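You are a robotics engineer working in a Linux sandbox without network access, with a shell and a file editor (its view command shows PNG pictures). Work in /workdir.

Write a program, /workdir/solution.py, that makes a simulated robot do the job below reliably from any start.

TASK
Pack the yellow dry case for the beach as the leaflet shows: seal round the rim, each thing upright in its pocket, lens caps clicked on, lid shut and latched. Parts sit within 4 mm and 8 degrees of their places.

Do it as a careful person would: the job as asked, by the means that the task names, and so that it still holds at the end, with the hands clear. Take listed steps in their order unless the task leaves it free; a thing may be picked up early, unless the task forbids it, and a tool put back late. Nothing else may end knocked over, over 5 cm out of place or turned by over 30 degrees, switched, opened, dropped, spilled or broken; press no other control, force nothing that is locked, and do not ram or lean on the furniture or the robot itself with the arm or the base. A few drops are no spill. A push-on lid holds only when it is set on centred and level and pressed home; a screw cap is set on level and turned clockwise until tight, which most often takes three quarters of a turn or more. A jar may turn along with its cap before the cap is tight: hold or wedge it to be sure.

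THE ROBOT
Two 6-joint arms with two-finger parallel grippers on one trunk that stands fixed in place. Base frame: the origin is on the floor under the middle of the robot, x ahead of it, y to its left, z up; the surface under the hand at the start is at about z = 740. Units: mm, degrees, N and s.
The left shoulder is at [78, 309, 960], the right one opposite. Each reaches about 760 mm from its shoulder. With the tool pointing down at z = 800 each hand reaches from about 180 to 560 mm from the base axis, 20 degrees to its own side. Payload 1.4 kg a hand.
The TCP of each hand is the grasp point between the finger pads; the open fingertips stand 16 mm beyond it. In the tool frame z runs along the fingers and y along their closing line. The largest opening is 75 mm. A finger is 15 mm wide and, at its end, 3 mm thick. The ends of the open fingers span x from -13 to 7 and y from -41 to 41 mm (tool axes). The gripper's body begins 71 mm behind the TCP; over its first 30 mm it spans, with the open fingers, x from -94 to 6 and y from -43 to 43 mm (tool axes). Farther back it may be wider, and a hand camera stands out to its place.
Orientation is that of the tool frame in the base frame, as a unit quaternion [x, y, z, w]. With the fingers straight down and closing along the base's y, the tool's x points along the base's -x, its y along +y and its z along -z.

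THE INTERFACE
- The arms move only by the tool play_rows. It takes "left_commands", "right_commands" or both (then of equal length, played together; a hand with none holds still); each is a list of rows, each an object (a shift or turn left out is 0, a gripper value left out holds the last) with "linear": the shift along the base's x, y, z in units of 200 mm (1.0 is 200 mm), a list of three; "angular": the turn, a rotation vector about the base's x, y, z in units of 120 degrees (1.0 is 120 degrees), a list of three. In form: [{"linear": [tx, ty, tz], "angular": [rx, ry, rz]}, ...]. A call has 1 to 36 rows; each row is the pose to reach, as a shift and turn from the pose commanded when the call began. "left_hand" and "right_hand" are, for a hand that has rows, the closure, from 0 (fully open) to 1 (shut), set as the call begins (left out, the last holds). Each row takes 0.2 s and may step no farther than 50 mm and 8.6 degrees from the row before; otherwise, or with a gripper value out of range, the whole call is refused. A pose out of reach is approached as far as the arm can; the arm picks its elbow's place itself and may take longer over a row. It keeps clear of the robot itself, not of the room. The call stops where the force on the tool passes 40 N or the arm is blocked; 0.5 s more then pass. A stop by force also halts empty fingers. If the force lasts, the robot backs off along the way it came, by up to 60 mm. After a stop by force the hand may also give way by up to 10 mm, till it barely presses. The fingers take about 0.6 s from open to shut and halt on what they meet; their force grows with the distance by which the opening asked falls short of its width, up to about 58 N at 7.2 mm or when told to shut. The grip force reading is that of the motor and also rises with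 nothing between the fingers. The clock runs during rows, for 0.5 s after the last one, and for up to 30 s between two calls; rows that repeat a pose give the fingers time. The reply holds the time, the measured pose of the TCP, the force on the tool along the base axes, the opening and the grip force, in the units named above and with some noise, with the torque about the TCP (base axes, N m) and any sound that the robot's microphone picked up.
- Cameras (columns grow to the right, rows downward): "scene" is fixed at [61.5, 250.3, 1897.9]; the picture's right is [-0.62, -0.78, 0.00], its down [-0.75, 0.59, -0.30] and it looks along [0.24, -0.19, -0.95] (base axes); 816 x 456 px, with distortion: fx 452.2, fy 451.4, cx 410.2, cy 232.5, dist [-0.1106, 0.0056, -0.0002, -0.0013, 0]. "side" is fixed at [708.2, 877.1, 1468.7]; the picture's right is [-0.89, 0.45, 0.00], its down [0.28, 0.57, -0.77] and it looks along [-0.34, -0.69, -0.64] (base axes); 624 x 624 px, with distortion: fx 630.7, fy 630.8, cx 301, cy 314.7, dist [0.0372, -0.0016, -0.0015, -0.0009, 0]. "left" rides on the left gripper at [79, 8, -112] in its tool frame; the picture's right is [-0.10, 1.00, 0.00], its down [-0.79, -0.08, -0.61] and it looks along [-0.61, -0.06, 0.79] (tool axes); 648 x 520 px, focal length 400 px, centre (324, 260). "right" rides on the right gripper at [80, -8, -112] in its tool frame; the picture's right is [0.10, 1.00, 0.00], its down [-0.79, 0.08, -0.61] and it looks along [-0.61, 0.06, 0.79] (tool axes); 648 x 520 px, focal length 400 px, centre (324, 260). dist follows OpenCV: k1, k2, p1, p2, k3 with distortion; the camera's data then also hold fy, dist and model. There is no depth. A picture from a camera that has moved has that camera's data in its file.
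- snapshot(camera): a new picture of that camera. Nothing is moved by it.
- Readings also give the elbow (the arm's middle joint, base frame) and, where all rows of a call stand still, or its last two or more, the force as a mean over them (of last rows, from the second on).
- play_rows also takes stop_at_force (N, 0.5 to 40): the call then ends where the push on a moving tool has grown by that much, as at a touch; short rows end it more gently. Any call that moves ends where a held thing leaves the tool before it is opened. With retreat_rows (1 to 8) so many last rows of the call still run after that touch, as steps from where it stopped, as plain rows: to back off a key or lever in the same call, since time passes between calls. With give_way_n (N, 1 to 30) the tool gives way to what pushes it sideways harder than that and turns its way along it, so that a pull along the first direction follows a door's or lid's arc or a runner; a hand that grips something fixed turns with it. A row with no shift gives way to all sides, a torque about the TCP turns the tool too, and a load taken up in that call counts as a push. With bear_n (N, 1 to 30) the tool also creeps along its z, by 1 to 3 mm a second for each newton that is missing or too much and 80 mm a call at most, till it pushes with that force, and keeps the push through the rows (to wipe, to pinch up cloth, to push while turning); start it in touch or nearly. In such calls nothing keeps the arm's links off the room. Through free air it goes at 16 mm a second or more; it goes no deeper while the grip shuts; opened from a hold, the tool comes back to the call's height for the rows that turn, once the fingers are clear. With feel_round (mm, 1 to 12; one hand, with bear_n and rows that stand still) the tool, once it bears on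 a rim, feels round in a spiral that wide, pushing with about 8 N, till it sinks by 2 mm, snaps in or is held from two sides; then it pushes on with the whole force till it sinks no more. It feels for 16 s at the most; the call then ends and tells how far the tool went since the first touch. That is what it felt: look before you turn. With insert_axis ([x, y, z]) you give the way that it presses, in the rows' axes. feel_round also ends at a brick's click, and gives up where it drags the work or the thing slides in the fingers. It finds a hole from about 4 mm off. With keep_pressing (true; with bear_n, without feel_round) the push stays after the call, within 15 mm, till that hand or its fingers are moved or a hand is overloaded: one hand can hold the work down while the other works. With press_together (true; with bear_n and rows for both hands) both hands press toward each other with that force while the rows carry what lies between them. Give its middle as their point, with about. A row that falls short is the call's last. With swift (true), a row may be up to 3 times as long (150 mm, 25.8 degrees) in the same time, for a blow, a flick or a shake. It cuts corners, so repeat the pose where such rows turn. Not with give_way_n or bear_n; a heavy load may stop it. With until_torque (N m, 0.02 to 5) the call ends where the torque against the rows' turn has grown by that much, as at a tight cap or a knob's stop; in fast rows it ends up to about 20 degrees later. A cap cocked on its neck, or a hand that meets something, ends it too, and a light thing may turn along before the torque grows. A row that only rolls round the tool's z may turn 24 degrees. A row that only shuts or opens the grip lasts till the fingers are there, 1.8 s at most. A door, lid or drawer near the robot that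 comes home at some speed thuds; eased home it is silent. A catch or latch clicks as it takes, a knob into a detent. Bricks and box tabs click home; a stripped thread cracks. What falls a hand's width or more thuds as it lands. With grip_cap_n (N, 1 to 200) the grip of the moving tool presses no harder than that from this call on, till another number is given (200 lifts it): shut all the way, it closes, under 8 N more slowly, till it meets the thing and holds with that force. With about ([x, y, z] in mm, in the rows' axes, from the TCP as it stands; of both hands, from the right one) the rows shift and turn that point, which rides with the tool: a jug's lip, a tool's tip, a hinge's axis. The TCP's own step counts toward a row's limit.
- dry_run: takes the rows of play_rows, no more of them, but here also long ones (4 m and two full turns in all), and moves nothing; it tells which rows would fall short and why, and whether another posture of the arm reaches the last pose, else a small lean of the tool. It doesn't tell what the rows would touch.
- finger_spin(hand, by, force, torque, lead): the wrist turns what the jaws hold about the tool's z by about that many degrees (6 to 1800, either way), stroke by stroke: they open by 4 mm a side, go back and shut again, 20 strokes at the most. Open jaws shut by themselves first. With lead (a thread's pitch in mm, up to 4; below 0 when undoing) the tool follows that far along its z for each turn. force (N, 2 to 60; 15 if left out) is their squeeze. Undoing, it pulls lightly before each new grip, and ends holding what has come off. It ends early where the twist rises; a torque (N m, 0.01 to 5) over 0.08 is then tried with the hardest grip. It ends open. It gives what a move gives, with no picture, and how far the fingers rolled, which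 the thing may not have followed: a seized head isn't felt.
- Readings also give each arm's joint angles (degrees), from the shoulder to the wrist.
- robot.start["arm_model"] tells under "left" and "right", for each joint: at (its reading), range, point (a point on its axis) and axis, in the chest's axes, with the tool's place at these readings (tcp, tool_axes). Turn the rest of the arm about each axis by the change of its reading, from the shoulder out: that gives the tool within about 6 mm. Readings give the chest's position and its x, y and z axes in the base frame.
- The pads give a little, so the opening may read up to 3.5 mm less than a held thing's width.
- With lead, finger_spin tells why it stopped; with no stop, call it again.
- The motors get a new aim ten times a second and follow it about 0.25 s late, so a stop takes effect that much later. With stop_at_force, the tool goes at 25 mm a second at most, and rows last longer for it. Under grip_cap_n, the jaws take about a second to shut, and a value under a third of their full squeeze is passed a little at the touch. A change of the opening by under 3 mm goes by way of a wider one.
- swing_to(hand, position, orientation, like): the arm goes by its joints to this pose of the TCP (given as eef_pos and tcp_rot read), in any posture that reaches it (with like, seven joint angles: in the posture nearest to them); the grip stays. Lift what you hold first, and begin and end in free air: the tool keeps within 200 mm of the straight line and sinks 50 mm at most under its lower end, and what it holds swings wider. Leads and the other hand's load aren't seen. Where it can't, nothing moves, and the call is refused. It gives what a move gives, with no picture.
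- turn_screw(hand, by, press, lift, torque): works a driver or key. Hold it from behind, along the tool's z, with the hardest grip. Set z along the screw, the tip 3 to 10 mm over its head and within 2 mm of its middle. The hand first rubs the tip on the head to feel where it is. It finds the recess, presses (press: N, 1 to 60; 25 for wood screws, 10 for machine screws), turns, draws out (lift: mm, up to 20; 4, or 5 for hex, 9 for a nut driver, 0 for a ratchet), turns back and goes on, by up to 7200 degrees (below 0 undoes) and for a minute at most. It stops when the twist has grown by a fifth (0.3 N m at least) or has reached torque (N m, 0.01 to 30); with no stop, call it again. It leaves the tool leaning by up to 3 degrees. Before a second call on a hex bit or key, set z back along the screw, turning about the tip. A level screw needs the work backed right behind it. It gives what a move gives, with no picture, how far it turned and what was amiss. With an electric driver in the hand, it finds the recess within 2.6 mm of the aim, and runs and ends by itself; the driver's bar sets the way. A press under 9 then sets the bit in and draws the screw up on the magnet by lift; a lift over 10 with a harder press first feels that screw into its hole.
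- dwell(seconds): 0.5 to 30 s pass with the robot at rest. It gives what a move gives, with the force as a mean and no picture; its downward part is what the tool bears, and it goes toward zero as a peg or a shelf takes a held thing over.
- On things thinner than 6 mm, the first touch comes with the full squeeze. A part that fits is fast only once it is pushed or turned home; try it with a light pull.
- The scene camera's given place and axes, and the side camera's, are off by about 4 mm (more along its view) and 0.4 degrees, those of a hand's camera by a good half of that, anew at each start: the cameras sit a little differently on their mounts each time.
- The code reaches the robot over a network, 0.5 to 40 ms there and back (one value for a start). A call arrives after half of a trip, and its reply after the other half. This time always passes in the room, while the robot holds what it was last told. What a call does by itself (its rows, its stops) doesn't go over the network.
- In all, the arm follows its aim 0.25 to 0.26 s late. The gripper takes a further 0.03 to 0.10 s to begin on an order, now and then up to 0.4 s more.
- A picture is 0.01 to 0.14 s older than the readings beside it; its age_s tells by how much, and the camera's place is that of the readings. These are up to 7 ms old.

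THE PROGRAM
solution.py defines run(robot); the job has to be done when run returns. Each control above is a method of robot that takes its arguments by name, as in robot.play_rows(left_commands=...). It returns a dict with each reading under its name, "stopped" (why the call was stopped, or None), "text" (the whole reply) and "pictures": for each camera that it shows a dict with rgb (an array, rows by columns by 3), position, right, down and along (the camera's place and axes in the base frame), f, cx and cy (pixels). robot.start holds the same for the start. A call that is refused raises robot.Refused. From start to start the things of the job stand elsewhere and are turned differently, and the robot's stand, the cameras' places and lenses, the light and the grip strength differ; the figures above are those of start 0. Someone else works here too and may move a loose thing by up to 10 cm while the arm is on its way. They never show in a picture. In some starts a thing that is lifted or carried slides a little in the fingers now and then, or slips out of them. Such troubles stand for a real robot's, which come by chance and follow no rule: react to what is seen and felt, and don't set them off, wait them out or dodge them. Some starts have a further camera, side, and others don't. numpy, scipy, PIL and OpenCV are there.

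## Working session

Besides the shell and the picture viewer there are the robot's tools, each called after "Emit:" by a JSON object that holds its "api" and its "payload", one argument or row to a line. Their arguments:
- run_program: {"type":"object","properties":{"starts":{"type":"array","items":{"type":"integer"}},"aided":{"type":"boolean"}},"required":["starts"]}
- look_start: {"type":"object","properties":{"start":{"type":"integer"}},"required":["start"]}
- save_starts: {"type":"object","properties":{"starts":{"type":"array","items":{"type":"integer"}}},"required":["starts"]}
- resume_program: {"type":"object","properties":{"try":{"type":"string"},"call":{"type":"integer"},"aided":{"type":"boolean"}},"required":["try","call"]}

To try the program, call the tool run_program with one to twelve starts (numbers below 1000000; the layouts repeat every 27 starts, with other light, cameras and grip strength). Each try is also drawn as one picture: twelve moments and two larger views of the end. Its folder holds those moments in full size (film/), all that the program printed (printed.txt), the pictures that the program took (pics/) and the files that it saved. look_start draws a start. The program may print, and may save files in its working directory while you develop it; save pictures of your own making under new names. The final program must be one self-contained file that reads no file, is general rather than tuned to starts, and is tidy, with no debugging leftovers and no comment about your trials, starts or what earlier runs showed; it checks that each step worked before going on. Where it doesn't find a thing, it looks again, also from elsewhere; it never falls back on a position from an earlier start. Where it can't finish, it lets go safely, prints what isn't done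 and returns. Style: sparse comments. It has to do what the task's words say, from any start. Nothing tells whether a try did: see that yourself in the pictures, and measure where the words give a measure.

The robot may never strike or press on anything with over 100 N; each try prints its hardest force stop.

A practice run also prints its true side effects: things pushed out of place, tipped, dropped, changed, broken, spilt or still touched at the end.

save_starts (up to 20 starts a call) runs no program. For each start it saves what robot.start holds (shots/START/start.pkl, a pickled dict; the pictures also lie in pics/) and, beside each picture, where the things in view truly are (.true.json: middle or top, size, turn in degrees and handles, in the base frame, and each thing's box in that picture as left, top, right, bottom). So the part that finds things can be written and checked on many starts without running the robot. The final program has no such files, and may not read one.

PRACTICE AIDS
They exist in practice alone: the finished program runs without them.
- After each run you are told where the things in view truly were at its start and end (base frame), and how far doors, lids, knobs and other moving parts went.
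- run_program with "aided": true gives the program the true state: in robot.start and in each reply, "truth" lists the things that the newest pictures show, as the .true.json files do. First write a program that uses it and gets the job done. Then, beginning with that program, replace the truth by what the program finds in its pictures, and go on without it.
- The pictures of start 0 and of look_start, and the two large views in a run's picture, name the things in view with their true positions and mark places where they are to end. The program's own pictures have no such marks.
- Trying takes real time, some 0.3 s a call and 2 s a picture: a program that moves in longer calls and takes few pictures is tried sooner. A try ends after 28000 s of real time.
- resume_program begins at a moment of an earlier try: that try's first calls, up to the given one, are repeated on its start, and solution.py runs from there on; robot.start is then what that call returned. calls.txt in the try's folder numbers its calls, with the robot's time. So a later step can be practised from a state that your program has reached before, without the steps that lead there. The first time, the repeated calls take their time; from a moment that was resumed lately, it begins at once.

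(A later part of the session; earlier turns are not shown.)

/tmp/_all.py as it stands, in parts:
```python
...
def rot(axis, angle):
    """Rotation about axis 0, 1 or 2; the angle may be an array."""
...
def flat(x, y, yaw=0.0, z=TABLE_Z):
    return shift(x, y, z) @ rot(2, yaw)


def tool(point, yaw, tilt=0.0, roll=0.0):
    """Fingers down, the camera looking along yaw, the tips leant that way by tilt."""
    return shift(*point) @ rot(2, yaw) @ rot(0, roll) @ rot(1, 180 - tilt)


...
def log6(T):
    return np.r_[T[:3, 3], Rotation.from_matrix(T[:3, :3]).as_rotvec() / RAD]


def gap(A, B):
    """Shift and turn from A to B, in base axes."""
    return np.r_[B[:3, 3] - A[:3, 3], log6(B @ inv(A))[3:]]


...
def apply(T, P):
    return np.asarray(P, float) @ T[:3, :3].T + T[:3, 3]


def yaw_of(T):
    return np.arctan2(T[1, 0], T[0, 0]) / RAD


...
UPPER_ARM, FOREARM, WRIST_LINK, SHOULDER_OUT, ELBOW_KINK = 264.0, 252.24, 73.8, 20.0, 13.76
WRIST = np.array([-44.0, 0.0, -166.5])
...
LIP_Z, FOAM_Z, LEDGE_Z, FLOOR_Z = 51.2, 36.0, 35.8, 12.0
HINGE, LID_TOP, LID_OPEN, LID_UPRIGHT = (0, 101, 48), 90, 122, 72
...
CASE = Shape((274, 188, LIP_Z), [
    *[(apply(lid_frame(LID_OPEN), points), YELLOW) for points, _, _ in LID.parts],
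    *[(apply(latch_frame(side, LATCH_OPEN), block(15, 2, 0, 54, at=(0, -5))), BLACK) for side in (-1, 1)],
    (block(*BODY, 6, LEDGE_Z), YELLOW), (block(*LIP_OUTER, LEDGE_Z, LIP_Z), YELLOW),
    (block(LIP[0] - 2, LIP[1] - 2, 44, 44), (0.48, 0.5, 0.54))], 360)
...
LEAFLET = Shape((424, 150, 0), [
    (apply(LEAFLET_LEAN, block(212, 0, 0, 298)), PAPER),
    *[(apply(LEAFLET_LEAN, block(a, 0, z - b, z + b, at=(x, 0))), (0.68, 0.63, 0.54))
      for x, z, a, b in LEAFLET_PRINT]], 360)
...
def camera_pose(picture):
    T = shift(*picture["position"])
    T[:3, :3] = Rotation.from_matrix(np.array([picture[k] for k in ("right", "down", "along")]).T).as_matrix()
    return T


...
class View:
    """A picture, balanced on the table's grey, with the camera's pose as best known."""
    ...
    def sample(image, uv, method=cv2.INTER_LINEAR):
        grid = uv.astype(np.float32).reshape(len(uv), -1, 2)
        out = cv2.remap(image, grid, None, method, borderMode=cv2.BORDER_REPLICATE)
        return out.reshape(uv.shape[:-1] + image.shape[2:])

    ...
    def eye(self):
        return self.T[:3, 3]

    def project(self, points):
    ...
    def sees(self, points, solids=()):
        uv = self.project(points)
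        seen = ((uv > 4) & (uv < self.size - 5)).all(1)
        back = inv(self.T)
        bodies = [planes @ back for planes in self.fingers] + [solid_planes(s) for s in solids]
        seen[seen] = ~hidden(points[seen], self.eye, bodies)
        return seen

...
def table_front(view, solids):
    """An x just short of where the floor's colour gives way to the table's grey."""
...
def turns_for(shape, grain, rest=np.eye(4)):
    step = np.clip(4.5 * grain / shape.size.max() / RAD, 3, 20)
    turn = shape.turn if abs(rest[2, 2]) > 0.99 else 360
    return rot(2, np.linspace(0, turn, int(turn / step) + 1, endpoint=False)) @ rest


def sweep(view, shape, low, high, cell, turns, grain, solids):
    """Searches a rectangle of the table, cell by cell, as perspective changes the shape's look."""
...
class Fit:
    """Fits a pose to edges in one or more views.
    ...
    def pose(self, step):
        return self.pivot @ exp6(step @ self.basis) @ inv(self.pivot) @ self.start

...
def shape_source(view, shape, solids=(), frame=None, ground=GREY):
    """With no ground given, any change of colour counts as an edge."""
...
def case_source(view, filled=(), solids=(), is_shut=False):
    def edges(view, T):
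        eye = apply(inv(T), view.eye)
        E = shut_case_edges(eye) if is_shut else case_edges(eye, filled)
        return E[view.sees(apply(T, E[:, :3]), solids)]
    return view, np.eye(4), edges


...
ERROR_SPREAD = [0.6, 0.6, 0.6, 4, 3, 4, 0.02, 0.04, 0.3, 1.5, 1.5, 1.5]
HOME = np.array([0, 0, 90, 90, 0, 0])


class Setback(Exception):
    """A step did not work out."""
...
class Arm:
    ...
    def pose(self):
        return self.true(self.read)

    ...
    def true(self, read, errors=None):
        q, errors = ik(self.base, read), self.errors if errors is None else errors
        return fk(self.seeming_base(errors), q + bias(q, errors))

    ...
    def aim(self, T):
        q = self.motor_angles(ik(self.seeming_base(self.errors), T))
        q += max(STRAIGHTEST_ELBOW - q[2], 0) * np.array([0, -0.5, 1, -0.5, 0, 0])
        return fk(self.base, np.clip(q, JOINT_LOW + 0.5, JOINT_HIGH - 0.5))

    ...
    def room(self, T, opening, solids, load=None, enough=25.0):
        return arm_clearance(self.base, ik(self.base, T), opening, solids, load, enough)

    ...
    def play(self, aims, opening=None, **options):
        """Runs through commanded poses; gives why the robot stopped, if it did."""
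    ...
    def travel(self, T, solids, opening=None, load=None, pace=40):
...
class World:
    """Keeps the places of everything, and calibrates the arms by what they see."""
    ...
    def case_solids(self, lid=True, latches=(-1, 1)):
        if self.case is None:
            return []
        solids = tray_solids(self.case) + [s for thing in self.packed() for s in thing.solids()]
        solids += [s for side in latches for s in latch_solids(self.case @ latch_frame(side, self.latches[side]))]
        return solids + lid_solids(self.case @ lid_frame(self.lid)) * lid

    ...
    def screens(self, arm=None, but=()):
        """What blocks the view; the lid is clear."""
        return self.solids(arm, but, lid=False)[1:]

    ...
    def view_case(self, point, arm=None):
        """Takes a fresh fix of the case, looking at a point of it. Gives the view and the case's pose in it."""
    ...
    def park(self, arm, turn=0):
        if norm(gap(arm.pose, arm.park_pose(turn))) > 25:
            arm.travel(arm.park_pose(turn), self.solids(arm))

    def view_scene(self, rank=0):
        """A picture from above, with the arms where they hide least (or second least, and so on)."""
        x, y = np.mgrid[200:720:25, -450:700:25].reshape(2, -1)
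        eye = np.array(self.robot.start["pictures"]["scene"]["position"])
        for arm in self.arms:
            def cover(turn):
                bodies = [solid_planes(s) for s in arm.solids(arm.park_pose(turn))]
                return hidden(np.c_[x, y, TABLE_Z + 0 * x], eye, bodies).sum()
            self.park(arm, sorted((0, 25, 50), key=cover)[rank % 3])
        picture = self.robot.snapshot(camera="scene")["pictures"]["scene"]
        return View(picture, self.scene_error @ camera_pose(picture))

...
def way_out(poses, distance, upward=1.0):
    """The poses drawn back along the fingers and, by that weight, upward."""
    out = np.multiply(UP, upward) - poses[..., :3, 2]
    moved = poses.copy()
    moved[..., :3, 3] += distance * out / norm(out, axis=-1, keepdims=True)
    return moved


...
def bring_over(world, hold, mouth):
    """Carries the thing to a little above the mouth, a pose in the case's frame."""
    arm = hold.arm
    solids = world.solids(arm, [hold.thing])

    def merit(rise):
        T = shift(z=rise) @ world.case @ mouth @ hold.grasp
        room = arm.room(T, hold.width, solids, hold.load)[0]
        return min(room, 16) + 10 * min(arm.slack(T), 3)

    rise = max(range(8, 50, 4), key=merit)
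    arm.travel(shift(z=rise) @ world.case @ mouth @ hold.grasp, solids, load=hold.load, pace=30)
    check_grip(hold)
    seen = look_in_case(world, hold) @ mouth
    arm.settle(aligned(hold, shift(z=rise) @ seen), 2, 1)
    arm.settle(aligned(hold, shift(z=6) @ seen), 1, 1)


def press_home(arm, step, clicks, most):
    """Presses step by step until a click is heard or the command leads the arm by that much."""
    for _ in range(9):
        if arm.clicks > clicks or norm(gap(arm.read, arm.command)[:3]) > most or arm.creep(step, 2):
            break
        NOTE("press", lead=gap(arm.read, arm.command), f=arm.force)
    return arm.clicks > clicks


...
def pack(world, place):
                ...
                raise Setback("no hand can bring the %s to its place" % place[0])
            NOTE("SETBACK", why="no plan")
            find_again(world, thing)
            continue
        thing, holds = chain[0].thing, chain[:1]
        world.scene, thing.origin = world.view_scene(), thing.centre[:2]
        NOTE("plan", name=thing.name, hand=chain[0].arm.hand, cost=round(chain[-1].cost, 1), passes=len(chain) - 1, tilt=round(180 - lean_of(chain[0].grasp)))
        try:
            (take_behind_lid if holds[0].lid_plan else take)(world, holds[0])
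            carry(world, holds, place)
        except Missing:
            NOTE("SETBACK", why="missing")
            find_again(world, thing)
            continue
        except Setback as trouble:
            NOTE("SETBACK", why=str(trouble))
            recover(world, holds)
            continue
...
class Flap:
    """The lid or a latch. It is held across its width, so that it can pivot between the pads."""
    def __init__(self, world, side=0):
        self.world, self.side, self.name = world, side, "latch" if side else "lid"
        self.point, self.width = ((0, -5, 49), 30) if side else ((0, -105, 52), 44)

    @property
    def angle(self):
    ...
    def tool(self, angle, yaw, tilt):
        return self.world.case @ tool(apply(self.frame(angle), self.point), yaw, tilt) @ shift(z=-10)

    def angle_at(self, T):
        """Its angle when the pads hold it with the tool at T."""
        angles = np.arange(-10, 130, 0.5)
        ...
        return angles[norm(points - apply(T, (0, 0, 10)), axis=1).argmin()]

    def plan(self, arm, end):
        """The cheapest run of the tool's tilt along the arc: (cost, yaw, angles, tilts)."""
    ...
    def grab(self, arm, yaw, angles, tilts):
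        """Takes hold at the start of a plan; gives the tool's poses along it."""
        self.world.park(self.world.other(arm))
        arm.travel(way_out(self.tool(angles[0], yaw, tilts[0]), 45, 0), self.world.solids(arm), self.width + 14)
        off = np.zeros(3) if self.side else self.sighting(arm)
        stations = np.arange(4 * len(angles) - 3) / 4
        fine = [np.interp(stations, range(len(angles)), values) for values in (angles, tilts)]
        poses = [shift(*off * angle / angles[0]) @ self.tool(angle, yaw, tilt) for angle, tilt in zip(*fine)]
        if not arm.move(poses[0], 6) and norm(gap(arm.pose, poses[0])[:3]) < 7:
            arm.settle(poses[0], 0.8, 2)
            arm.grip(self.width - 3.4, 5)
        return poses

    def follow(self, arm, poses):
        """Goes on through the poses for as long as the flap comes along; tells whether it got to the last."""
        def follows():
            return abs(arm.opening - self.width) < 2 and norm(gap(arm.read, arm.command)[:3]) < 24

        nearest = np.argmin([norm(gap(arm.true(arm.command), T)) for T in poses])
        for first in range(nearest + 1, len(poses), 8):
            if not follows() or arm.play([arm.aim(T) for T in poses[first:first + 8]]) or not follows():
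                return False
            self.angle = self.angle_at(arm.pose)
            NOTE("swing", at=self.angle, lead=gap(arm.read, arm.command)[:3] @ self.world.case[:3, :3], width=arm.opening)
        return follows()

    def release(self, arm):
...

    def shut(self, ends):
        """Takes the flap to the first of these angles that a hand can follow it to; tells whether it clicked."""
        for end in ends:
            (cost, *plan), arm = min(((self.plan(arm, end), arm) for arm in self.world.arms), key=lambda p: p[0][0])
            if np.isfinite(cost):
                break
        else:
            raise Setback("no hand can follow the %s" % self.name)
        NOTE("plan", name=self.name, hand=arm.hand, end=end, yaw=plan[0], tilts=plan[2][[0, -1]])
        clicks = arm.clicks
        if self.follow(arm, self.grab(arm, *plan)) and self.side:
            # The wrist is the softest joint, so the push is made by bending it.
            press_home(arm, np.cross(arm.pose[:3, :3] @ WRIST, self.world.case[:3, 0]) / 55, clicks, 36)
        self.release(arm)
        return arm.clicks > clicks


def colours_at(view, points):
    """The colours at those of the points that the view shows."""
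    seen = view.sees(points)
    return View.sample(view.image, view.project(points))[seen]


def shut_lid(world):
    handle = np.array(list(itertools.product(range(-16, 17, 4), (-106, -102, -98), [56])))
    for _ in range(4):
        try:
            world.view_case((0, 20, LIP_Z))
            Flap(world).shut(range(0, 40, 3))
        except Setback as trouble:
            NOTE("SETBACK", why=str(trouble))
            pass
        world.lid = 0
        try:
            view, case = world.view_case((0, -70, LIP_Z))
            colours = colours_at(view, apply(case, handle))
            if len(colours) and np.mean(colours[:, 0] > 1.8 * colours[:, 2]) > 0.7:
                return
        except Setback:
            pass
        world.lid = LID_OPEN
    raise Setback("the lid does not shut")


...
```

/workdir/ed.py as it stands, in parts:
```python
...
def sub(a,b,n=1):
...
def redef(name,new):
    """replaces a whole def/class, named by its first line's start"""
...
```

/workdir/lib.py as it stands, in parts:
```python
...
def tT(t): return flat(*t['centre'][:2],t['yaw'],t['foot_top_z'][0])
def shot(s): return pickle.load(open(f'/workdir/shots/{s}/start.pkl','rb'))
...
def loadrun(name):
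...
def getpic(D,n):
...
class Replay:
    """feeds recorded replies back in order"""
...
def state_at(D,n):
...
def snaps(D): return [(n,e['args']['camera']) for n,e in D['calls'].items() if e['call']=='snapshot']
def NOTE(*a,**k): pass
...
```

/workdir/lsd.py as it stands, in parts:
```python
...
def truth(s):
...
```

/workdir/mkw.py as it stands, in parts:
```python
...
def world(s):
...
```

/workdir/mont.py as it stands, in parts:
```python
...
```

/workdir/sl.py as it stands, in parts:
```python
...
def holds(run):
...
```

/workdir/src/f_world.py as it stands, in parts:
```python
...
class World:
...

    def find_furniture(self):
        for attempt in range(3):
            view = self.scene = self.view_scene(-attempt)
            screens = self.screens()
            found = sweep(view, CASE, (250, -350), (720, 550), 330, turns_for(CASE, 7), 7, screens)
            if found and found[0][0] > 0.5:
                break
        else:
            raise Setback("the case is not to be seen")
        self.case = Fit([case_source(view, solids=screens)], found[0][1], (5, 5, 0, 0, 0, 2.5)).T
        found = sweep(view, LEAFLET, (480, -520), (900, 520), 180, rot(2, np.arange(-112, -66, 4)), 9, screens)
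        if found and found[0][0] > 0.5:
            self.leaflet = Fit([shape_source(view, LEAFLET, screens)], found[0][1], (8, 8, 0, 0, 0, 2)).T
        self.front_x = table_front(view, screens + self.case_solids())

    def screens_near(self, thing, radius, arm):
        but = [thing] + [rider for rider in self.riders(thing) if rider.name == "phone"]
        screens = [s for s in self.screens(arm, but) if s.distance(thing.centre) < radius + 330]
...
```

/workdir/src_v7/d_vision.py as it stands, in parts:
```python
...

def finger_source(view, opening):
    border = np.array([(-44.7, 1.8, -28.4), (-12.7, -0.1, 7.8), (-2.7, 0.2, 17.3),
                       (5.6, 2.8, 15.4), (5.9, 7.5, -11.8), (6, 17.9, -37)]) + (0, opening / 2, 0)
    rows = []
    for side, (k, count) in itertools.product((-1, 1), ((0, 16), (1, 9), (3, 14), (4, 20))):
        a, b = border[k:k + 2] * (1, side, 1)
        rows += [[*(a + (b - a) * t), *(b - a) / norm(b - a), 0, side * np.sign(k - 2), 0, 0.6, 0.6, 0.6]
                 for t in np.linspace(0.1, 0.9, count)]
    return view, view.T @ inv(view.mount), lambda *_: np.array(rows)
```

```bash
cd /workdir; export OMP_NUM_THREADS=1; python3 - <<'E'
from ed import *
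sub('''    for _ in range(9):
        if arm.clicks''','''    for _ in range(18):
        if arm.clicks''')
sub('''else ((0, -105, 52), 44)
''','''else ((0, -105, 52), 44)
        self.tried = []
''')
sub('''        self.world.park(self.world.other(arm))
        arm.travel(way_out(self.tool(angles[0], yaw, tilts[0]), 45, 0), self.world.solids(arm), self.width + 14)''',
'''        self.world.park(self.world.other(arm), PARK_TURNS[-1])
        arm.travel(way_out(self.tool(angles[0], yaw, tilts[0]), 45, 0), self.world.solids(arm), self.width + 14)''')
sub("sorted((0, 25, 50), key=cover)","sorted(PARK_TURNS, key=cover)")
sub('''HOME = np.array([0, 0, 90, 90, 0, 0])
''','''HOME = np.array([0, 0, 90, 90, 0, 0])
PARK_TURNS = (0, 25, 50)
''')
sub('''    def view_scene(self''','''    def make_way(self, arm, T):
        """Turns the other arm away if it is near where this one is to work."""
        other = self.other(arm)
        if arm.room(T, 75, other.solids(other.pose), enough=80.0)[0] < 80:
            self.park(other, PARK_TURNS[-1])

    def view_scene(self''')
sub('''    arm = hold.arm
    solids = world.solids(arm, [hold.thing])

    def merit''','''    arm = hold.arm
    world.make_way(arm, world.case @ mouth @ hold.grasp)
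    solids = world.solids(arm, [hold.thing])

    def merit''')
sub('''            (take_behind_lid if holds[0].lid_plan else take)(world, holds[0])
''','''            world.make_way(holds[0].arm, thing.T @ holds[0].reach)
            (take_behind_lid if holds[0].lid_plan else take)(world, holds[0])
''')
redef('    def follow(self, arm, poses)','''
    def is_held(self, arm):
        return abs(arm.opening - self.width) < 2

    def follow(self, arm, poses):
        """Goes on through the poses for as long as the flap comes along; tells whether it got to the last."""
        def follows():
            return self.is_held(arm) and norm(gap(arm.read, arm.command)[:3]) < 24

        nearest = np.argmin([norm(gap(arm.true(arm.command), T)) for T in poses])
        for first in range(nearest + 1, len(poses), 8):
            if not follows() or arm.play([arm.aim(T) for T in poses[first:first + 8]]) or not follows():
                return False
            self.angle = self.angle_at(arm.pose)
            NOTE("swing", at=self.angle, lead=gap(arm.read, arm.command)[:3] @ self.world.case[:3, :3], width=arm.opening)
        return follows()
''')
redef('    def shut(self, ends)','''
    def shut(self, ends):
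        """Takes the flap to the first of these angles that a hand can follow it to; tells whether it clicked."""
        for end in ends:
            plans = {arm: self.plan(arm, end) for arm in self.world.arms}
            arm = min(plans, key=lambda a: plans[a][0] + 2 * self.tried.count(a))
            cost, *plan = plans[arm]
            if np.isfinite(cost):
                break
        else:
            raise Setback("no hand can follow the %s" % self.name)
        NOTE("plan", name=self.name, hand=arm.hand, end=end, yaw=plan[0], tilts=plan[2][[0, -1]])
        self.tried.append(arm)
        clicks = arm.clicks
        with suppress(Setback):
            self.follow(arm, self.grab(arm, *plan))
            if self.side and self.is_held(arm):
                # The wrist is the softest joint, so the push is made by bending it.
                lever = arm.pose[:3, :3] @ (WRIST - (0, 0, WRIST_LINK))
                press_home(arm, np.cross(lever, self.world.case[:3, 0]) / 78 + (0, 0, 0.2), clicks, 42)
        self.release(arm)
        return arm.clicks > clicks
''')
redef('def shut_lid','''
def is_shut(world):
    """Whether the lid's yellow handle shows at the front of the case."""
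    handle = np.array(list(itertools.product(range(-16, 17, 4), (-106, -102, -98), [56])))
    view, case = world.view_case((0, -70, LIP_Z))
    colours = colours_at(view, apply(case, handle))
    return len(colours) > 0 and np.mean(colours[:, 0] > 1.8 * colours[:, 2]) > 0.7


def shut_lid(world):
    lid = Flap(world)
    for _ in range(4):
        with suppress(Setback):
            world.view_case((0, 20, LIP_Z))
            lid.shut(range(0, 40, 3))
        lid.angle = 0
        with suppress(Setback):
            if is_shut(world):
                return
        lid.angle = LID_OPEN
    raise Setback("the lid does not shut")
''')
sub('''    for _ in range(4):
        if latch.shut''','''    for _ in range(6):
        if latch.shut''')
E
sed -n 1,30p runs/031_start46/o.txt | cut -c1-150
cat > ff.py <<'E'
from lib import *
def first_scene(D):
    n=[n for n,c in snaps(D) if c=='scene'][0];w=World(Replay(D));w.state.update(state_at(D,n));p=getpic(D,n)
    t=[t for t in D['start']['truth'] if t['name']=='dry case'][0]
    return w,View(p,camera_pose(p)),tT(t)
def shot_scene(s):
    class R: start=shot(s)
    p=R.start['pictures']['scene'];return World(R),View(p,camera_pose(p)),tT([t for t in truth(s) if t['name']=='dry case'][0])
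if __name__=='__main__':
  for nm in sys.argv[1:]:
    w,v,C=first_scene(loadrun(nm)) if '_' in nm else shot_scene(int(nm));sc=w.screens();t=time.time()
    found=sweep(v,CASE,(250,-350),(720,550),330,turns_for(CASE,7),7,sc);t=time.time()-t
    print(nm,C[:2,3],round(yaw_of(C)),f't={t:.1f}',[(round(s,2),log6(inv(C)@T)[[0,1,5]].round().tolist(),round(Fit([case_source(v,solids=sc)],T,(5,5,0,0,0,2.5)).quality,2)) for s,T in found[:3]])
E
python3 - 031_start46 031_start39 19 < ff.py;  python3 - <<'E'
from lib import *
print([(s,*[ (int(t['centre'][0]),int(t['centre'][1]),int(t['yaw'])) for t in truth(s) if t['name']=='dry case']) for s in range(27)])
D=loadrun('031_start46');n=[n for n,c in snaps(D) if c=='scene'][0];cv2.imwrite('/tmp/m.png',getpic(D,n)['rgb'][:,:,::-1])
E
```

```text
1 TEXT head pan, tilt: [28.7, 62.6]
2 TEXT head pan, tilt: [28.7, 62.6]
4 TEXT head pan, tilt: [28.7, 62.6]
5 TEXT head pan, tilt: [28.7, 62.6]
6 TEXT head pan, tilt: [28.7, 62.6]
7 case d=[-3.7 1.3 8.1 -0.3 -0.4 -0.1] q=0.28/718
8 TEXT head pan, tilt: [28.7, 62.6]
9 case d=[-2.8 -2.2 -2.5 -0.6 0.4 0.4] q=0.27/714
10 TEXT head pan, tilt: [28.7, 62.6]
11 case d=[-3.9 -1.2 0.9 -0.2 0.1 -0.1] q=0.23/679
12 TEXT head pan, tilt: [28.7, 62.6]
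13 case d=[-0.3 2.1 4.5 -0.5 -1.4 0.4] q=0.27/671
14 TEXT head pan, tilt: [28.7, 62.6]
15 case d=[-8.3 -22.6 9. -1.3 0.3 0.5] q=0.24/680
16 TEXT head pan, tilt: [28.7, 62.6]
17 case d=[-4.7 -2.1 1.4 -0.4 -0.1 0. ] q=0.27/685
18 TEXT head pan, tilt: [28.7, 62.6]
19 case d=[-4.2 -2.1 0.1 -0.5 -0.1 0.2] q=0.28/766
20 TEXT head pan, tilt: [28.7, 62.6]
21 case d=[-1.2 24.3 5.1 1.7 -1.9 -0. ] q=0.26/720
22 TEXT head pan, tilt: [28.7, 62.6]
23 case d=[-6.6 -2.2 -0.1 -1. 0.2 0. ] q=0.27/732
24 TEXT head pan, tilt: [28.7, 62.6]
25 case d=[-3.4 -2.1 0.3 -0.4 -0.3 0.3] q=0.23/707
26 TEXT head pan, tilt: [28.7, 62.6]
26 cpu 27
031_start46 [454. 207.] -59 t=2.6 [(0.74, [-4.0, 4.0, 177.0], np.float64(0.3)), (0.58, [-36.0, 2.0, 0.0], np.float64(0.43)), (0.47, [19.0, 203.0, 177.0], np.float64(0.09))]
031_start39 [510. 104.] -90 t=2.0 [(0.73, [-10.0, -6.0, -2.0], np.float64(0.85)), (0.54, [-24.0, 190.0, -2.0], np.float64(0.16)), (0.49, [39.0, 190.0, -2.0], np.float64(0.14))]
19 [454. 207.] -59 t=2.3 [(0.76, [-8.0, 10.0, 0.0], np.float64(0.9)), (0.6, [-40.0, -4.0, 0.0], np.float64(0.47)), (0.43, [34.0, 66.0, -92.0], np.float64(0.25))]
[(0, (398, 46, -91)), (1, (517, 50, -90)), (2, (467, 100, -90)), (3, (557, 212, -44)), (4, (493, 154, -93)), (5, (468, 100, -90)), (6, (442, 109, -94)), (7, (520, 103, -104)), (8, (435, 107, -90)), (9, (542, 171, -82)), (10, (517, 3, -85)), (11, (405, 26, -9)), (12, (510, 104, -90)), (13, (414, -35, -76)), (14, (390, 49, -91)), (15, (386, -11, -92)), (16, (522, 114, -88)), (17, (417, 200, -90)), (18, (466, 29, -2)), (19, (454, 207, -59)), (20, (359, 47, -86)), (21, (493, 3, -94)), (22, (433, 168, -96)), (23, (523, 171, -88)), (24, (506, 125, -85)), (25, (511, 111, -86)), (26, (488, 43, -89))]
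```

View /tmp/m.png

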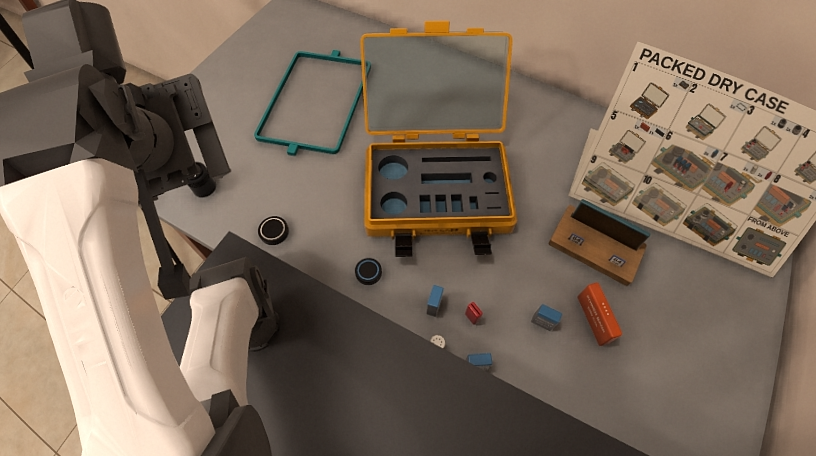

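```bash
cd /workdir; python3 - <<'E'
from ed import *
redef('    def find_furniture','''
    def find_furniture(self):
        sightings = []
        for attempt in range(3):
            view, screens = self.view_scene(-attempt), self.screens()
            sightings += [(fit, view, screens) for fit in case_fits(view, screens)]
            if any(fit.quality > 0.55 for fit, _, _ in sightings):
                break
        if not sightings:
            raise Setback("the case is not to be seen")
        fit, view, screens = max(sightings, key=lambda s: s[0].quality)
        self.case, self.scene = fit.T, view
        found = sweep(view, LEAFLET, (480, -520), (900, 520), 180, rot(2, np.arange(-112, -66, 4)), 9, screens)
        if found and found[0][0] > 0.5:
            self.leaflet = Fit([shape_source(view, LEAFLET, screens)], found[0][1], (8, 8, 0, 0, 0, 2)).T
        self.front_x = table_front(view, screens + self.case_solids())
''')
sub('''def finger_source(''','''def case_fits(view, solids):
    """Edge fits for the likeliest places of the open case on the table; its pockets tell which way round it is."""
    found = sweep(view, CASE, (250, -350), (720, 550), 240, turns_for(CASE, 7), 7, solids)
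    return [Fit([case_source(view, solids=solids)], T @ rot(2, turn), (7, 7, 0, 0, 0, 3))
            for score, T in found[:3] if score > 0.45 for turn in (0, 180)]


def finger_source(''')
E
df -h /workdir | tail -1; du -sh shots runs
```

```text
/dev/vda        252G  6.8G   75G   9% /
163M	shots
5.1G	runs
```

Emit:
{"api": "save_starts", "payload": {
  "starts": [108,109,110,111,112,113,114,115,116,117,118,119,120,121,122,123,124,125,126,127]
}}

```text
shots/108: start.pkl, pics/000_scene.true.json, pics/000_right.true.json, pics/000_left.true.json, pics/000_side.true.json
shots/109: start.pkl, pics/000_scene.true.json, pics/000_right.true.json, pics/000_left.true.json, pics/000_side.true.json
shots/110: start.pkl, pics/000_scene.true.json, pics/000_right.true.json, pics/000_left.true.json, pics/000_side.true.json
shots/111: start.pkl, pics/000_scene.true.json, pics/000_right.true.json, pics/000_left.true.json, pics/000_side.true.json
shots/112: start.pkl, pics/000_scene.true.json, pics/000_right.true.json, pics/000_left.true.json, pics/000_side.true.json
shots/113: start.pkl, pics/000_scene.true.json, pics/000_right.true.json, pics/000_left.true.json, pics/000_side.true.json
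shots/114: start.pkl, pics/000_scene.true.json, pics/000_right.true.json, pics/000_left.true.json, pics/000_side.true.json
shots/115: start.pkl, pics/000_scene.true.json, pics/000_right.true.json, pics/000_left.true.json, pics/000_side.true.json
shots/116: start.pkl, pics/000_scene.true.json, pics/000_right.true.json, pics/000_left.true.json, pics/000_side.true.json
shots/117: start.pkl, pics/000_scene.true.json, pics/000_right.true.json, pics/000_left.true.json, pics/000_side.true.json
shots/118: start.pkl, pics/000_scene.true.json, pics/000_right.true.json, pics/000_left.true.json, pics/000_side.true.json
shots/119: start.pkl, pics/000_scene.true.json, pics/000_right.true.json, pics/000_left.true.json, pics/000_side.true.json
shots/120: start.pkl, pics/000_scene.true.json, pics/000_right.true.json, pics/000_left.true.json, pics/000_side.true.json
shots/121: start.pkl, pics/000_scene.true.json, pics/000_right.true.json, pics/000_left.true.json, pics/000_side.true.json
shots/122: start.pkl, pics/000_scene.true.json, pics/000_right.true.json, pics/000_left.true.json, pics/000_side.true.json
shots/123: start.pkl, pics/000_scene.true.json, pics/000_right.true.json, pics/000_left.true.json, pics/000_side.true.json
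shots/124: start.pkl, pics/000_scene.true.json, pics/000_right.true.json, pics/000_left.true.json, pics/000_side.true.json
shots/125: start.pkl, pics/000_scene.true.json, pics/000_right.true.json, pics/000_left.true.json, pics/000_side.true.json
shots/126: start.pkl, pics/000_scene.true.json, pics/000_right.true.json, pics/000_left.true.json, pics/000_side.true.json
shots/127: start.pkl, pics/000_scene.true.json, pics/000_right.true.json, pics/000_left.true.json, pics/000_side.true.json
```

Emit:
{"api": "save_starts", "payload": {
  "starts": [128,129,130,131,132,133,134,135,136,137,138,139,140,141,142,143,144,145,146,147]
}}

```text
shots/128: start.pkl, pics/000_scene.true.json, pics/000_right.true.json, pics/000_left.true.json, pics/000_side.true.json
shots/129: start.pkl, pics/000_scene.true.json, pics/000_right.true.json, pics/000_left.true.json, pics/000_side.true.json
shots/130: start.pkl, pics/000_scene.true.json, pics/000_right.true.json, pics/000_left.true.json, pics/000_side.true.json
shots/131: start.pkl, pics/000_scene.true.json, pics/000_right.true.json, pics/000_left.true.json, pics/000_side.true.json
shots/132: start.pkl, pics/000_scene.true.json, pics/000_right.true.json, pics/000_left.true.json, pics/000_side.true.json
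shots/133: start.pkl, pics/000_scene.true.json, pics/000_right.true.json, pics/000_left.true.json, pics/000_side.true.json
shots/134: start.pkl, pics/000_scene.true.json, pics/000_right.true.json, pics/000_left.true.json, pics/000_side.true.json
shots/135: start.pkl, pics/000_scene.true.json, pics/000_right.true.json, pics/000_left.true.json, pics/000_side.true.json
shots/136: start.pkl, pics/000_scene.true.json, pics/000_right.true.json, pics/000_left.true.json, pics/000_side.true.json
shots/137: start.pkl, pics/000_scene.true.json, pics/000_right.true.json, pics/000_left.true.json, pics/000_side.true.json
shots/138: start.pkl, pics/000_scene.true.json, pics/000_right.true.json, pics/000_left.true.json, pics/000_side.true.json
shots/139: start.pkl, pics/000_scene.true.json, pics/000_right.true.json, pics/000_left.true.json, pics/000_side.true.json
shots/140: start.pkl, pics/000_scene.true.json, pics/000_right.true.json, pics/000_left.true.json, pics/000_side.true.json
shots/141: start.pkl, pics/000_scene.true.json, pics/000_right.true.json, pics/000_left.true.json, pics/000_side.true.json
shots/142: start.pkl, pics/000_scene.true.json, pics/000_right.true.json, pics/000_left.true.json, pics/000_side.true.json
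shots/143: start.pkl, pics/000_scene.true.json, pics/000_right.true.json, pics/000_left.true.json, pics/000_side.true.json
shots/144: start.pkl, pics/000_scene.true.json, pics/000_right.true.json, pics/000_left.true.json, pics/000_side.true.json
shots/145: start.pkl, pics/000_scene.true.json, pics/000_right.true.json, pics/000_left.true.json, pics/000_side.true.json
shots/146: start.pkl, pics/000_scene.true.json, pics/000_right.true.json, pics/000_left.true.json, pics/000_side.true.json
shots/147: start.pkl, pics/000_scene.true.json, pics/000_right.true.json, pics/000_left.true.json, pics/000_side.true.json
```

Emit:
{"api": "save_starts", "payload": {
  "starts": [148,149,150,151,152,153,154,155,156,157,158,159,160,161]
}}

```text
shots/148: start.pkl, pics/000_scene.true.json, pics/000_right.true.json, pics/000_left.true.json, pics/000_side.true.json
shots/149: start.pkl, pics/000_scene.true.json, pics/000_right.true.json, pics/000_left.true.json, pics/000_side.true.json
shots/150: start.pkl, pics/000_scene.true.json, pics/000_right.true.json, pics/000_left.true.json, pics/000_side.true.json
shots/151: start.pkl, pics/000_scene.true.json, pics/000_right.true.json, pics/000_left.true.json, pics/000_side.true.json
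shots/152: start.pkl, pics/000_scene.true.json, pics/000_right.true.json, pics/000_left.true.json, pics/000_side.true.json
shots/153: start.pkl, pics/000_scene.true.json, pics/000_right.true.json, pics/000_left.true.json, pics/000_side.true.json
shots/154: start.pkl, pics/000_scene.true.json, pics/000_right.true.json, pics/000_left.true.json, pics/000_side.true.json
shots/155: start.pkl, pics/000_scene.true.json, pics/000_right.true.json, pics/000_left.true.json, pics/000_side.true.json
shots/156: start.pkl, pics/000_scene.true.json, pics/000_right.true.json, pics/000_left.true.json, pics/000_side.true.json
shots/157: start.pkl, pics/000_scene.true.json, pics/000_right.true.json, pics/000_left.true.json, pics/000_side.true.json
shots/158: start.pkl, pics/000_scene.true.json, pics/000_right.true.json, pics/000_left.true.json, pics/000_side.true.json
shots/159: start.pkl, pics/000_scene.true.json, pics/000_right.true.json, pics/000_left.true.json, pics/000_side.true.json
shots/160: start.pkl, pics/000_scene.true.json, pics/000_right.true.json, pics/000_left.true.json, pics/000_side.true.json
shots/161: start.pkl, pics/000_scene.true.json, pics/000_right.true.json, pics/000_left.true.json, pics/000_side.true.json
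```

```bash
cd /workdir; export OMP_NUM_THREADS=1; cat > ff2.py <<'E'
from ff import *
LF=[(553,-248,-94),(744,-379,-93),(690,-308,-94),(680,-187,-99),(702,-153,-97),(741,-301,-93),(670,-210,-97),(693,-332,-91),(656,-192,-90),(749,-232,-96),(693,-425,-90),(629,-383,-87),(760,-204,-96),(658,-393,-83),(598,-305,-99),(630,-367,-87),(758,-228,-96),(633,-179,-92),(650,-283,-95),(584,-219,-86),(580,-320,-86),(682,-322,-93),(650,-205,-86),(718,-164,-97),(681,-236,-104),(693,-276,-80),(742,-364,-92)]
for nm in sys.argv[1:]:
    w,v,C=first_scene(loadrun(nm)) if '_' in nm else shot_scene(int(nm));s=int(nm.split('start')[-1])
    w.view_scene=lambda r=0:v
    try: w.find_furniture()
    except Setback as e: print(nm,e);continue
    d=log6(inv(C)@w.case)[[0,1,5]];q=Fit([case_source(v,solids=w.screens())],w.case,(1,1,0,0,0,1)).quality
    l=np.full(3,999.) if w.leaflet is None else log6(inv(flat(*LF[s%27]))@w.leaflet)[[0,1,5]]
    fx=min(t['centre'][0] for t in truth(s%27) if t['name'] in NM)-w.front_x
    bad=norm(d[:2])>22 or abs(d[2])>3 or q<.6 or norm(l[:2])>30 or abs(l[2])>4 or fx<15
    print(f"\n{nm} d={d.round()} q={q:.2f} leaf={l.round()} fx={fx}" if bad else nm,end=' ',flush=True)
E
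(python3 - 031_start46 $(seq 108 134) $(seq 0 13) < ff2.py > /tmp/a.txt & python3 - $(seq 135 161) $(seq 14 26) < ff2.py > /tmp/b.txt; wait); cat /tmp/a.txt /tmp/b.txt
```

```text
031_start46 d=[-6. -1. -1.] q=0.00 leaf=[ 7.  4. -2.] fx=38.0 
108 d=[-1.  9. -0.] q=0.00 leaf=[-10.   9.   0.] fx=67.0 
109 d=[ 5. -7. -0.] q=0.00 leaf=[ 4. -6.  0.] fx=66.0 
110 d=[-10.  -2.  -0.] q=0.00 leaf=[-11.   3.  -1.] fx=78.0 
111 d=[ 7. -4.  0.] q=0.00 leaf=[14. 12. -1.] fx=53.0 
112 d=[-3.  6.  0.] q=0.00 leaf=[-8.  3. -0.] fx=81.0 
113 d=[12. -3.  0.] q=0.00 leaf=[ 12. -19.   1.] fx=55.0 
114 d=[ 3.  4. -0.] q=0.00 leaf=[-3. -3.  0.] fx=51.0 
115 d=[-7. -3. -0.] q=0.00 leaf=[-13.  -5.   0.] fx=68.0 
116 d=[ 5.  4. -0.] q=0.00 leaf=[ 3.  2. -0.] fx=64.0 
117 d=[11.  6.  1.] q=0.00 leaf=[ 4. 16. -0.] fx=90.0 
118 d=[ 2.  4. -0.] q=0.00 leaf=[-1. -5. -1.] fx=71.0 
119 d=[-5.  6.  0.] q=0.00 leaf=[4. 3. 0.] fx=75.0 
120 d=[-2.  7. -0.] q=0.00 leaf=[10. 11. -1.] fx=56.0 
121 d=[ 2. -4.  0.] q=0.00 leaf=[-2. -4.  0.] fx=44.0 
122 d=[-11.  -2.   1.] q=0.00 leaf=[-25.  -4.   0.] fx=72.0 
123 d=[-1.  3. -1.] q=0.00 leaf=[-1.  8. -1.] fx=67.0 
124 d=[-2.  2.  0.] q=0.00 leaf=[ 4.  9. -0.] fx=56.0 
125 d=[-12.   2.   0.] q=0.00 leaf=[-14.  -5.   1.] fx=40.0 
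126 d=[-3.  3. -0.] q=0.00 leaf=[ 2. -1. -0.] fx=55.0 
127 d=[-4. -1. -0.] q=0.00 leaf=[10.  5.  0.] fx=8.0 
128 d=[-3. -2. -0.] q=0.00 leaf=[999. 999. 999.] fx=23.0 
129 d=[-6.  5.  0.] q=0.00 leaf=[-10.  -2.  -0.] fx=92.0 
130 d=[-2. -3.  0.] q=0.00 leaf=[-13.  -4.   1.] fx=61.0 
131 d=[-4.  0. -0.] q=0.00 leaf=[ 2.  2. -1.] fx=62.0 
132 d=[16.  1. -0.] q=0.00 leaf=[15. 18.  0.] fx=64.0 
133 d=[ 1. -3.  0.] q=0.00 leaf=[17.  7. -1.] fx=-186.0 
134 d=[-12.  -3.   0.] q=0.00 leaf=[-9.  4. -0.] fx=46.0 
0 d=[ 8. -0. -0.] q=0.00 leaf=[-0.  0.  0.] fx=82.0 
1 d=[ 5.  0. -0.] q=0.00 leaf=[1. 0. 0.] fx=61.0 
2 d=[ 6. -5.  0.] q=0.00 leaf=[ 3.  0. -0.] fx=83.0 
3 d=[-8. -5.  1.] q=0.00 leaf=[-0. -0. -0.] fx=58.0 
4 d=[2. 5. 0.] q=0.00 leaf=[-0.  0. -0.] fx=81.0 
5 d=[-1. 13.  0.] q=0.00 leaf=[ 0.  1. -0.] fx=45.0 
6 d=[5. 4. 0.] q=0.00 leaf=[0. 0. 1.] fx=51.0 
7 d=[ 2.  1. -0.] q=0.00 leaf=[ 0.  0. -0.] fx=68.0 
8 d=[ 6. -1.  0.] q=0.00 leaf=[ 0.  1. -0.] fx=69.0 
9 d=[ 8. -2.  0.] q=0.00 leaf=[ 0. -0.  0.] fx=95.0 
10 d=[ 5.  6. -0.] q=0.00 leaf=[ 1. -1. -1.] fx=71.0 
11 d=[-7.  5.  1.] q=0.00 leaf=[3. 1. 0.] fx=75.0 
12 d=[-8. -5.  0.] q=0.00 leaf=[ 1. -0. -0.] fx=71.0 
13 d=[ 7.  2. -0.] q=0.00 leaf=[-2. -0. -0.] fx=44.0 
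135 d=[  5. -10.  -0.] q=0.00 leaf=[ -8. -14.   1.] fx=62.0 
136 d=[-1.  0.  0.] q=0.00 leaf=[-2.  4.  0.] fx=61.0 
137 d=[ 4. -9. -0.] q=0.00 leaf=[ 3. -5. -1.] fx=88.0 
138 d=[-2.  3.  0.] q=0.00 leaf=[ 2. 11. -1.] fx=53.0 
139 d=[-1.  3.  0.] q=0.00 leaf=[-3.  0. -0.] fx=86.0 
140 d=[-1. -4.  1.] q=0.00 leaf=[ -7. -17.   1.] fx=60.0 
141 d=[-3. -4.  1.] q=0.00 leaf=[-13. -11.   1.] fx=61.0 
142 d=[-0.  4. -0.] q=0.00 leaf=[1. 1. 0.] fx=63.0 
143 d=[2. 2. 0.] q=0.00 leaf=[-2.  7. -0.] fx=69.0 
144 d=[11. -8. -1.] q=0.00 leaf=[ 2. -6.  0.] fx=100.0 
145 d=[2. 4. 0.] q=0.00 leaf=[-3. -5. -0.] fx=71.0 
146 d=[8. 5. 0.] q=0.00 leaf=[ 5. 12. -0.] fx=60.0 
147 d=[ 4. -1. -0.] q=0.00 leaf=[11.  2. -1.] fx=66.0 
148 d=[-2. -9. -0.] q=0.00 leaf=[-6. -8. -1.] fx=54.0 
149 d=[2. 8. 0.] q=0.00 leaf=[-6.  7. -0.] fx=32.0 
150 d=[-2. -0. -1.] q=0.00 leaf=[-848.   80.   -5.] fx=72.0 
151 d=[-1.  8. -0.] q=0.00 leaf=[ 5. 14. -0.] fx=51.0 
152 d=[ -1. -10.   0.] q=0.00 leaf=[ -6. -18.   1.] fx=55.0 
153 d=[-10.   8.   0.] q=0.00 leaf=[-10. -10.  -0.] fx=50.0 
154 d=[-8.  1. -1.] q=0.00 leaf=[-1.  1. -1.] fx=28.0 
155 d=[-5.  3. -0.] q=0.00 leaf=[999. 999. 999.] fx=23.0 
156 d=[ 3. -9.  1.] q=0.00 leaf=[ -7. -16.   0.] fx=102.0 
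157 d=[ 2. -1. -0.] q=0.00 leaf=[-5. -1.  0.] fx=56.0 
158 d=[ 3. -1.  0.] q=0.00 leaf=[ 3.  2. -1.] fx=62.0 
159 d=[-8. -6.  0.] q=0.00 leaf=[-7.  6.  0.] fx=74.0 
160 d=[-3. -3.  0.] q=0.00 leaf=[ 8.  1. -1.] fx=49.0 
161 d=[-7.  9.  1.] q=0.00 leaf=[-1. 18.  1.] fx=36.0 
14 d=[9. 3. 0.] q=0.00 leaf=[ 2. -0. -0.] fx=42.0 
15 d=[ 1. -0. -1.] q=0.00 leaf=[ 0. -0. -0.] fx=72.0 
16 d=[-4. -3.  0.] q=0.00 leaf=[2. 0. 0.] fx=56.0 
17 d=[1. 4. 0.] q=0.00 leaf=[-0. -0.  0.] fx=40.0 
18 d=[-3. -1.  0.] q=0.00 leaf=[-0.  1.  0.] fx=45.0 
19 d=[-9.  1. -0.] q=0.00 leaf=[2. 0. 0.] fx=18.0 
20 d=[-1.  4. -0.] q=0.00 leaf=[ 0. -0.  0.] fx=38.0 
21 d=[1. 9. 0.] q=0.00 leaf=[ 1.  1. -0.] fx=87.0 
22 d=[ 8. -2.  0.] q=0.00 leaf=[ 2. -2.  1.] fx=66.0 
23 d=[ 0. -7.  1.] q=0.00 leaf=[-0.  1. -0.] fx=67.0 
24 d=[ -4. -11.  -0.] q=0.00 leaf=[0. 0. 0.] fx=79.0 
25 d=[-10.  -3.   0.] q=0.00 leaf=[ 0. -0. -0.] fx=49.0 
26 d=[-1. -4.  0.] q=0.00 leaf=[2. 0. 0.] fx=46.0 
```

```bash
cd /workdir; python3 - <<'E'
from lib import *
ims=[shot(s)['pictures']['scene']['rgb'] for s in (128,155,150,133)]
cv2.imwrite('/tmp/m.png',np.vstack([np.hstack(ims[:2]),np.hstack(ims[2:])])[:,:,::-1])
for s in (128,155,150,133): p=shot(s)['pictures']['scene'];print(p['position'],p['along'],p['f'])
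E
grep -n "front_x" src/*.py | cut -c1-190
```

```text
[  17.3    8.4 1484.8] [ 0.45  0.06 -0.89] 438.9
[  15.5    5.3 1483.3] [ 0.43  0.04 -0.9 ] 408.3
[  18.4    7.9 1486.1] [ 0.46  0.06 -0.88] 401.3
[  19.4   30.5 1493.8] [ 0.51  0.24 -0.83] 408.3
src/f_world.py:81:        self.wall_y, self.front_x, self.stand_leeway = -520.0, 150, 36
src/f_world.py:306:        self.front_x = table_front(view, screens + self.case_solids())
src/f_world.py:405:                      if T[0, 3] > self.front_x and self.surface(Thing(thing.name, T).centre)[0] == z]
src/f_world.py:461:        return T[0, 3] > self.front_x and clearance(balls[None], self.fixtures(but, lid=False)[4:])[0] > -5
src/f_world.py:502:        found = sweep(view, shape, (self.front_x, -560), (860, 920), 370, turns_for(shape, grain), grain, screens)
src/f_world.py:510:        x, y = np.mgrid[self.front_x - 20:900:4, -620:960:4]
src/f_world.py:524:        x, y = np.mgrid[self.front_x + 40:760:20, -500:850:20].reshape(2, -1)
src/f_world.py:545:        yield from (((x, y, TABLE_Z), 130) for x in range(self.front_x + 90, 760, 190) for y in range(-420, 800, 200))
src/g_grasp.py:210:    cost = (np.maximum(20 - free, 0) / 8) ** 2 + (T[:, 2, 3] + np.maximum(world.front_x + 115 - T[:, 0, 3], 0)) / 60
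src/g_grasp.py:311:    T = np.array([flat(x, y, yaw) @ rest for x in range(world.front_x + 100, 620, 50) for y in range(-400, 600, 50)
```

View /tmp/m.png

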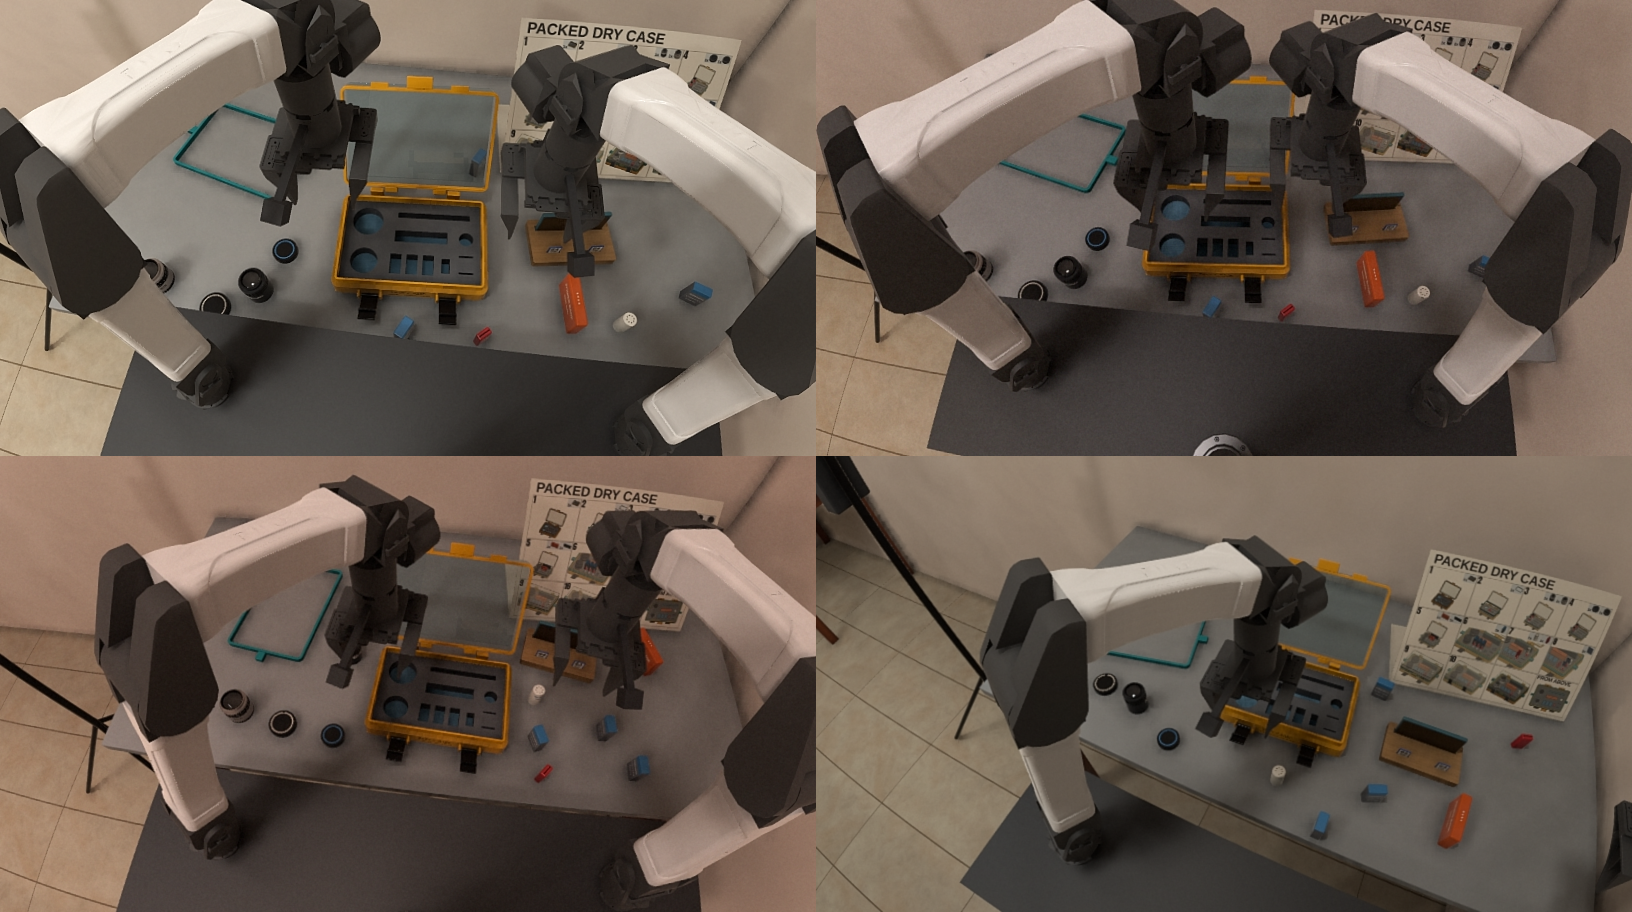

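```bash
cd /workdir; cat > /tmp/t.py <<'E'
from ff import *
x,y=np.mgrid[380:620:10,-300:500:10].reshape(2,-1);P=np.c_[x,y,740+0*x];out=[]
names=[str(s) for s in list(range(27))+list(range(108,162))]+[d.split('/')[-1] for d in sorted(glob.glob('runs/02[4-9]*')+glob.glob('runs/03*'))]
for nm in names:
    w,v,C=first_scene(loadrun(nm)) if '_' in nm else shot_scene(int(nm));w.case=C
    m=np.median(View.sample(v.image,v.project(P))[v.sees(P,w.screens())],0)
    if abs(m-1).max()>.15 or np.ptp(m)>.04: print(nm,m,round(v.eye[2]))
E
python3 - < /tmp/t.py
```

```text
4 [0.87 0.85 0.85] 1970
7 [0.84 0.82 0.82] 2276
14 [0.87 0.86 0.85] 2274
15 [0.88 0.86 0.84] 1871
17 [0.83 0.78 0.77] 2253
18 [0.84 0.83 0.82] 1934
19 [0.78 0.77 0.76] 1962
20 [0.72 0.72 0.69] 1893
22 [0.87 0.83 0.83] 1482
23 [0.91 0.87 0.88] 1906
24 [0.86 0.83 0.83] 2306
110 [0.87 0.83 0.82] 1979
112 [0.95 0.9  0.91] 2243
113 [0.87 0.84 0.82] 1911
114 [0.82 0.8  0.79] 1908
116 [0.82 0.81 0.81] 1893
123 [0.85 0.83 0.8 ] 1924
125 [0.85 0.82 0.81] 2331
126 [0.82 0.82 0.8 ] 1874
127 [0.79 0.78 0.76] 1999
128 [0.69 0.76 0.77] 1485
130 [0.87 0.83 0.83] 2226
132 [0.83 0.79 0.79] 1924
133 [0.8  0.78 0.83] 1494
135 [0.89 0.87 0.83] 2239
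138 [0.88 0.85 0.85] 1983
139 [0.87 0.84 0.85] 2222
140 [0.85 0.78 0.76] 1936
141 [0.8  0.8  0.78] 1892
143 [0.85 0.85 0.85] 2241
146 [0.89 0.86 0.84] 2346
150 [0.73 0.73 0.73] 1486
152 [0.81 0.79 0.78] 2242
155 [0.66 0.67 0.68] 1483
157 [0.85 0.81 0.81] 1899
158 [0.86 0.84 0.84] 1924
160 [0.88 0.85 0.85] 1944
024_start11 [0.86 0.84 0.83] 1973
024_start19 [0.85 0.83 0.81] 1962
024_start8 [0.85 0.83 0.83] 2320
025_start27 [0.88 0.85 0.83] 1936
025_start41 [0.91 0.88 0.86] 1894
025_start44 [0.86 0.83 0.82] 1968
025_start45 [0.87 0.84 0.82] 1889
025_start47 [0.88 0.86 0.84] 2311Traceback (most recent call last):
  File "<stdin>", line 5, in <module>
  File "/workdir/lib.py", line 19, in loadrun
    d=(glob.glob(f'/workdir/runs/{name}') or sorted(glob.glob(f'/workdir/runs/{name}*')))[-1];D=pickle.load(open(d+'/log.pkl','rb'));D['dir']=d;D['calls']={e['n']:e for e in D['log'] if 'call' in e}
                                                                                                            ~~~~^^^^^^^^^^^^^^^^^^^
FileNotFoundError: [Errno 2] No such file or directory: '/workdir/runs/026_start10/log.pkl'
```

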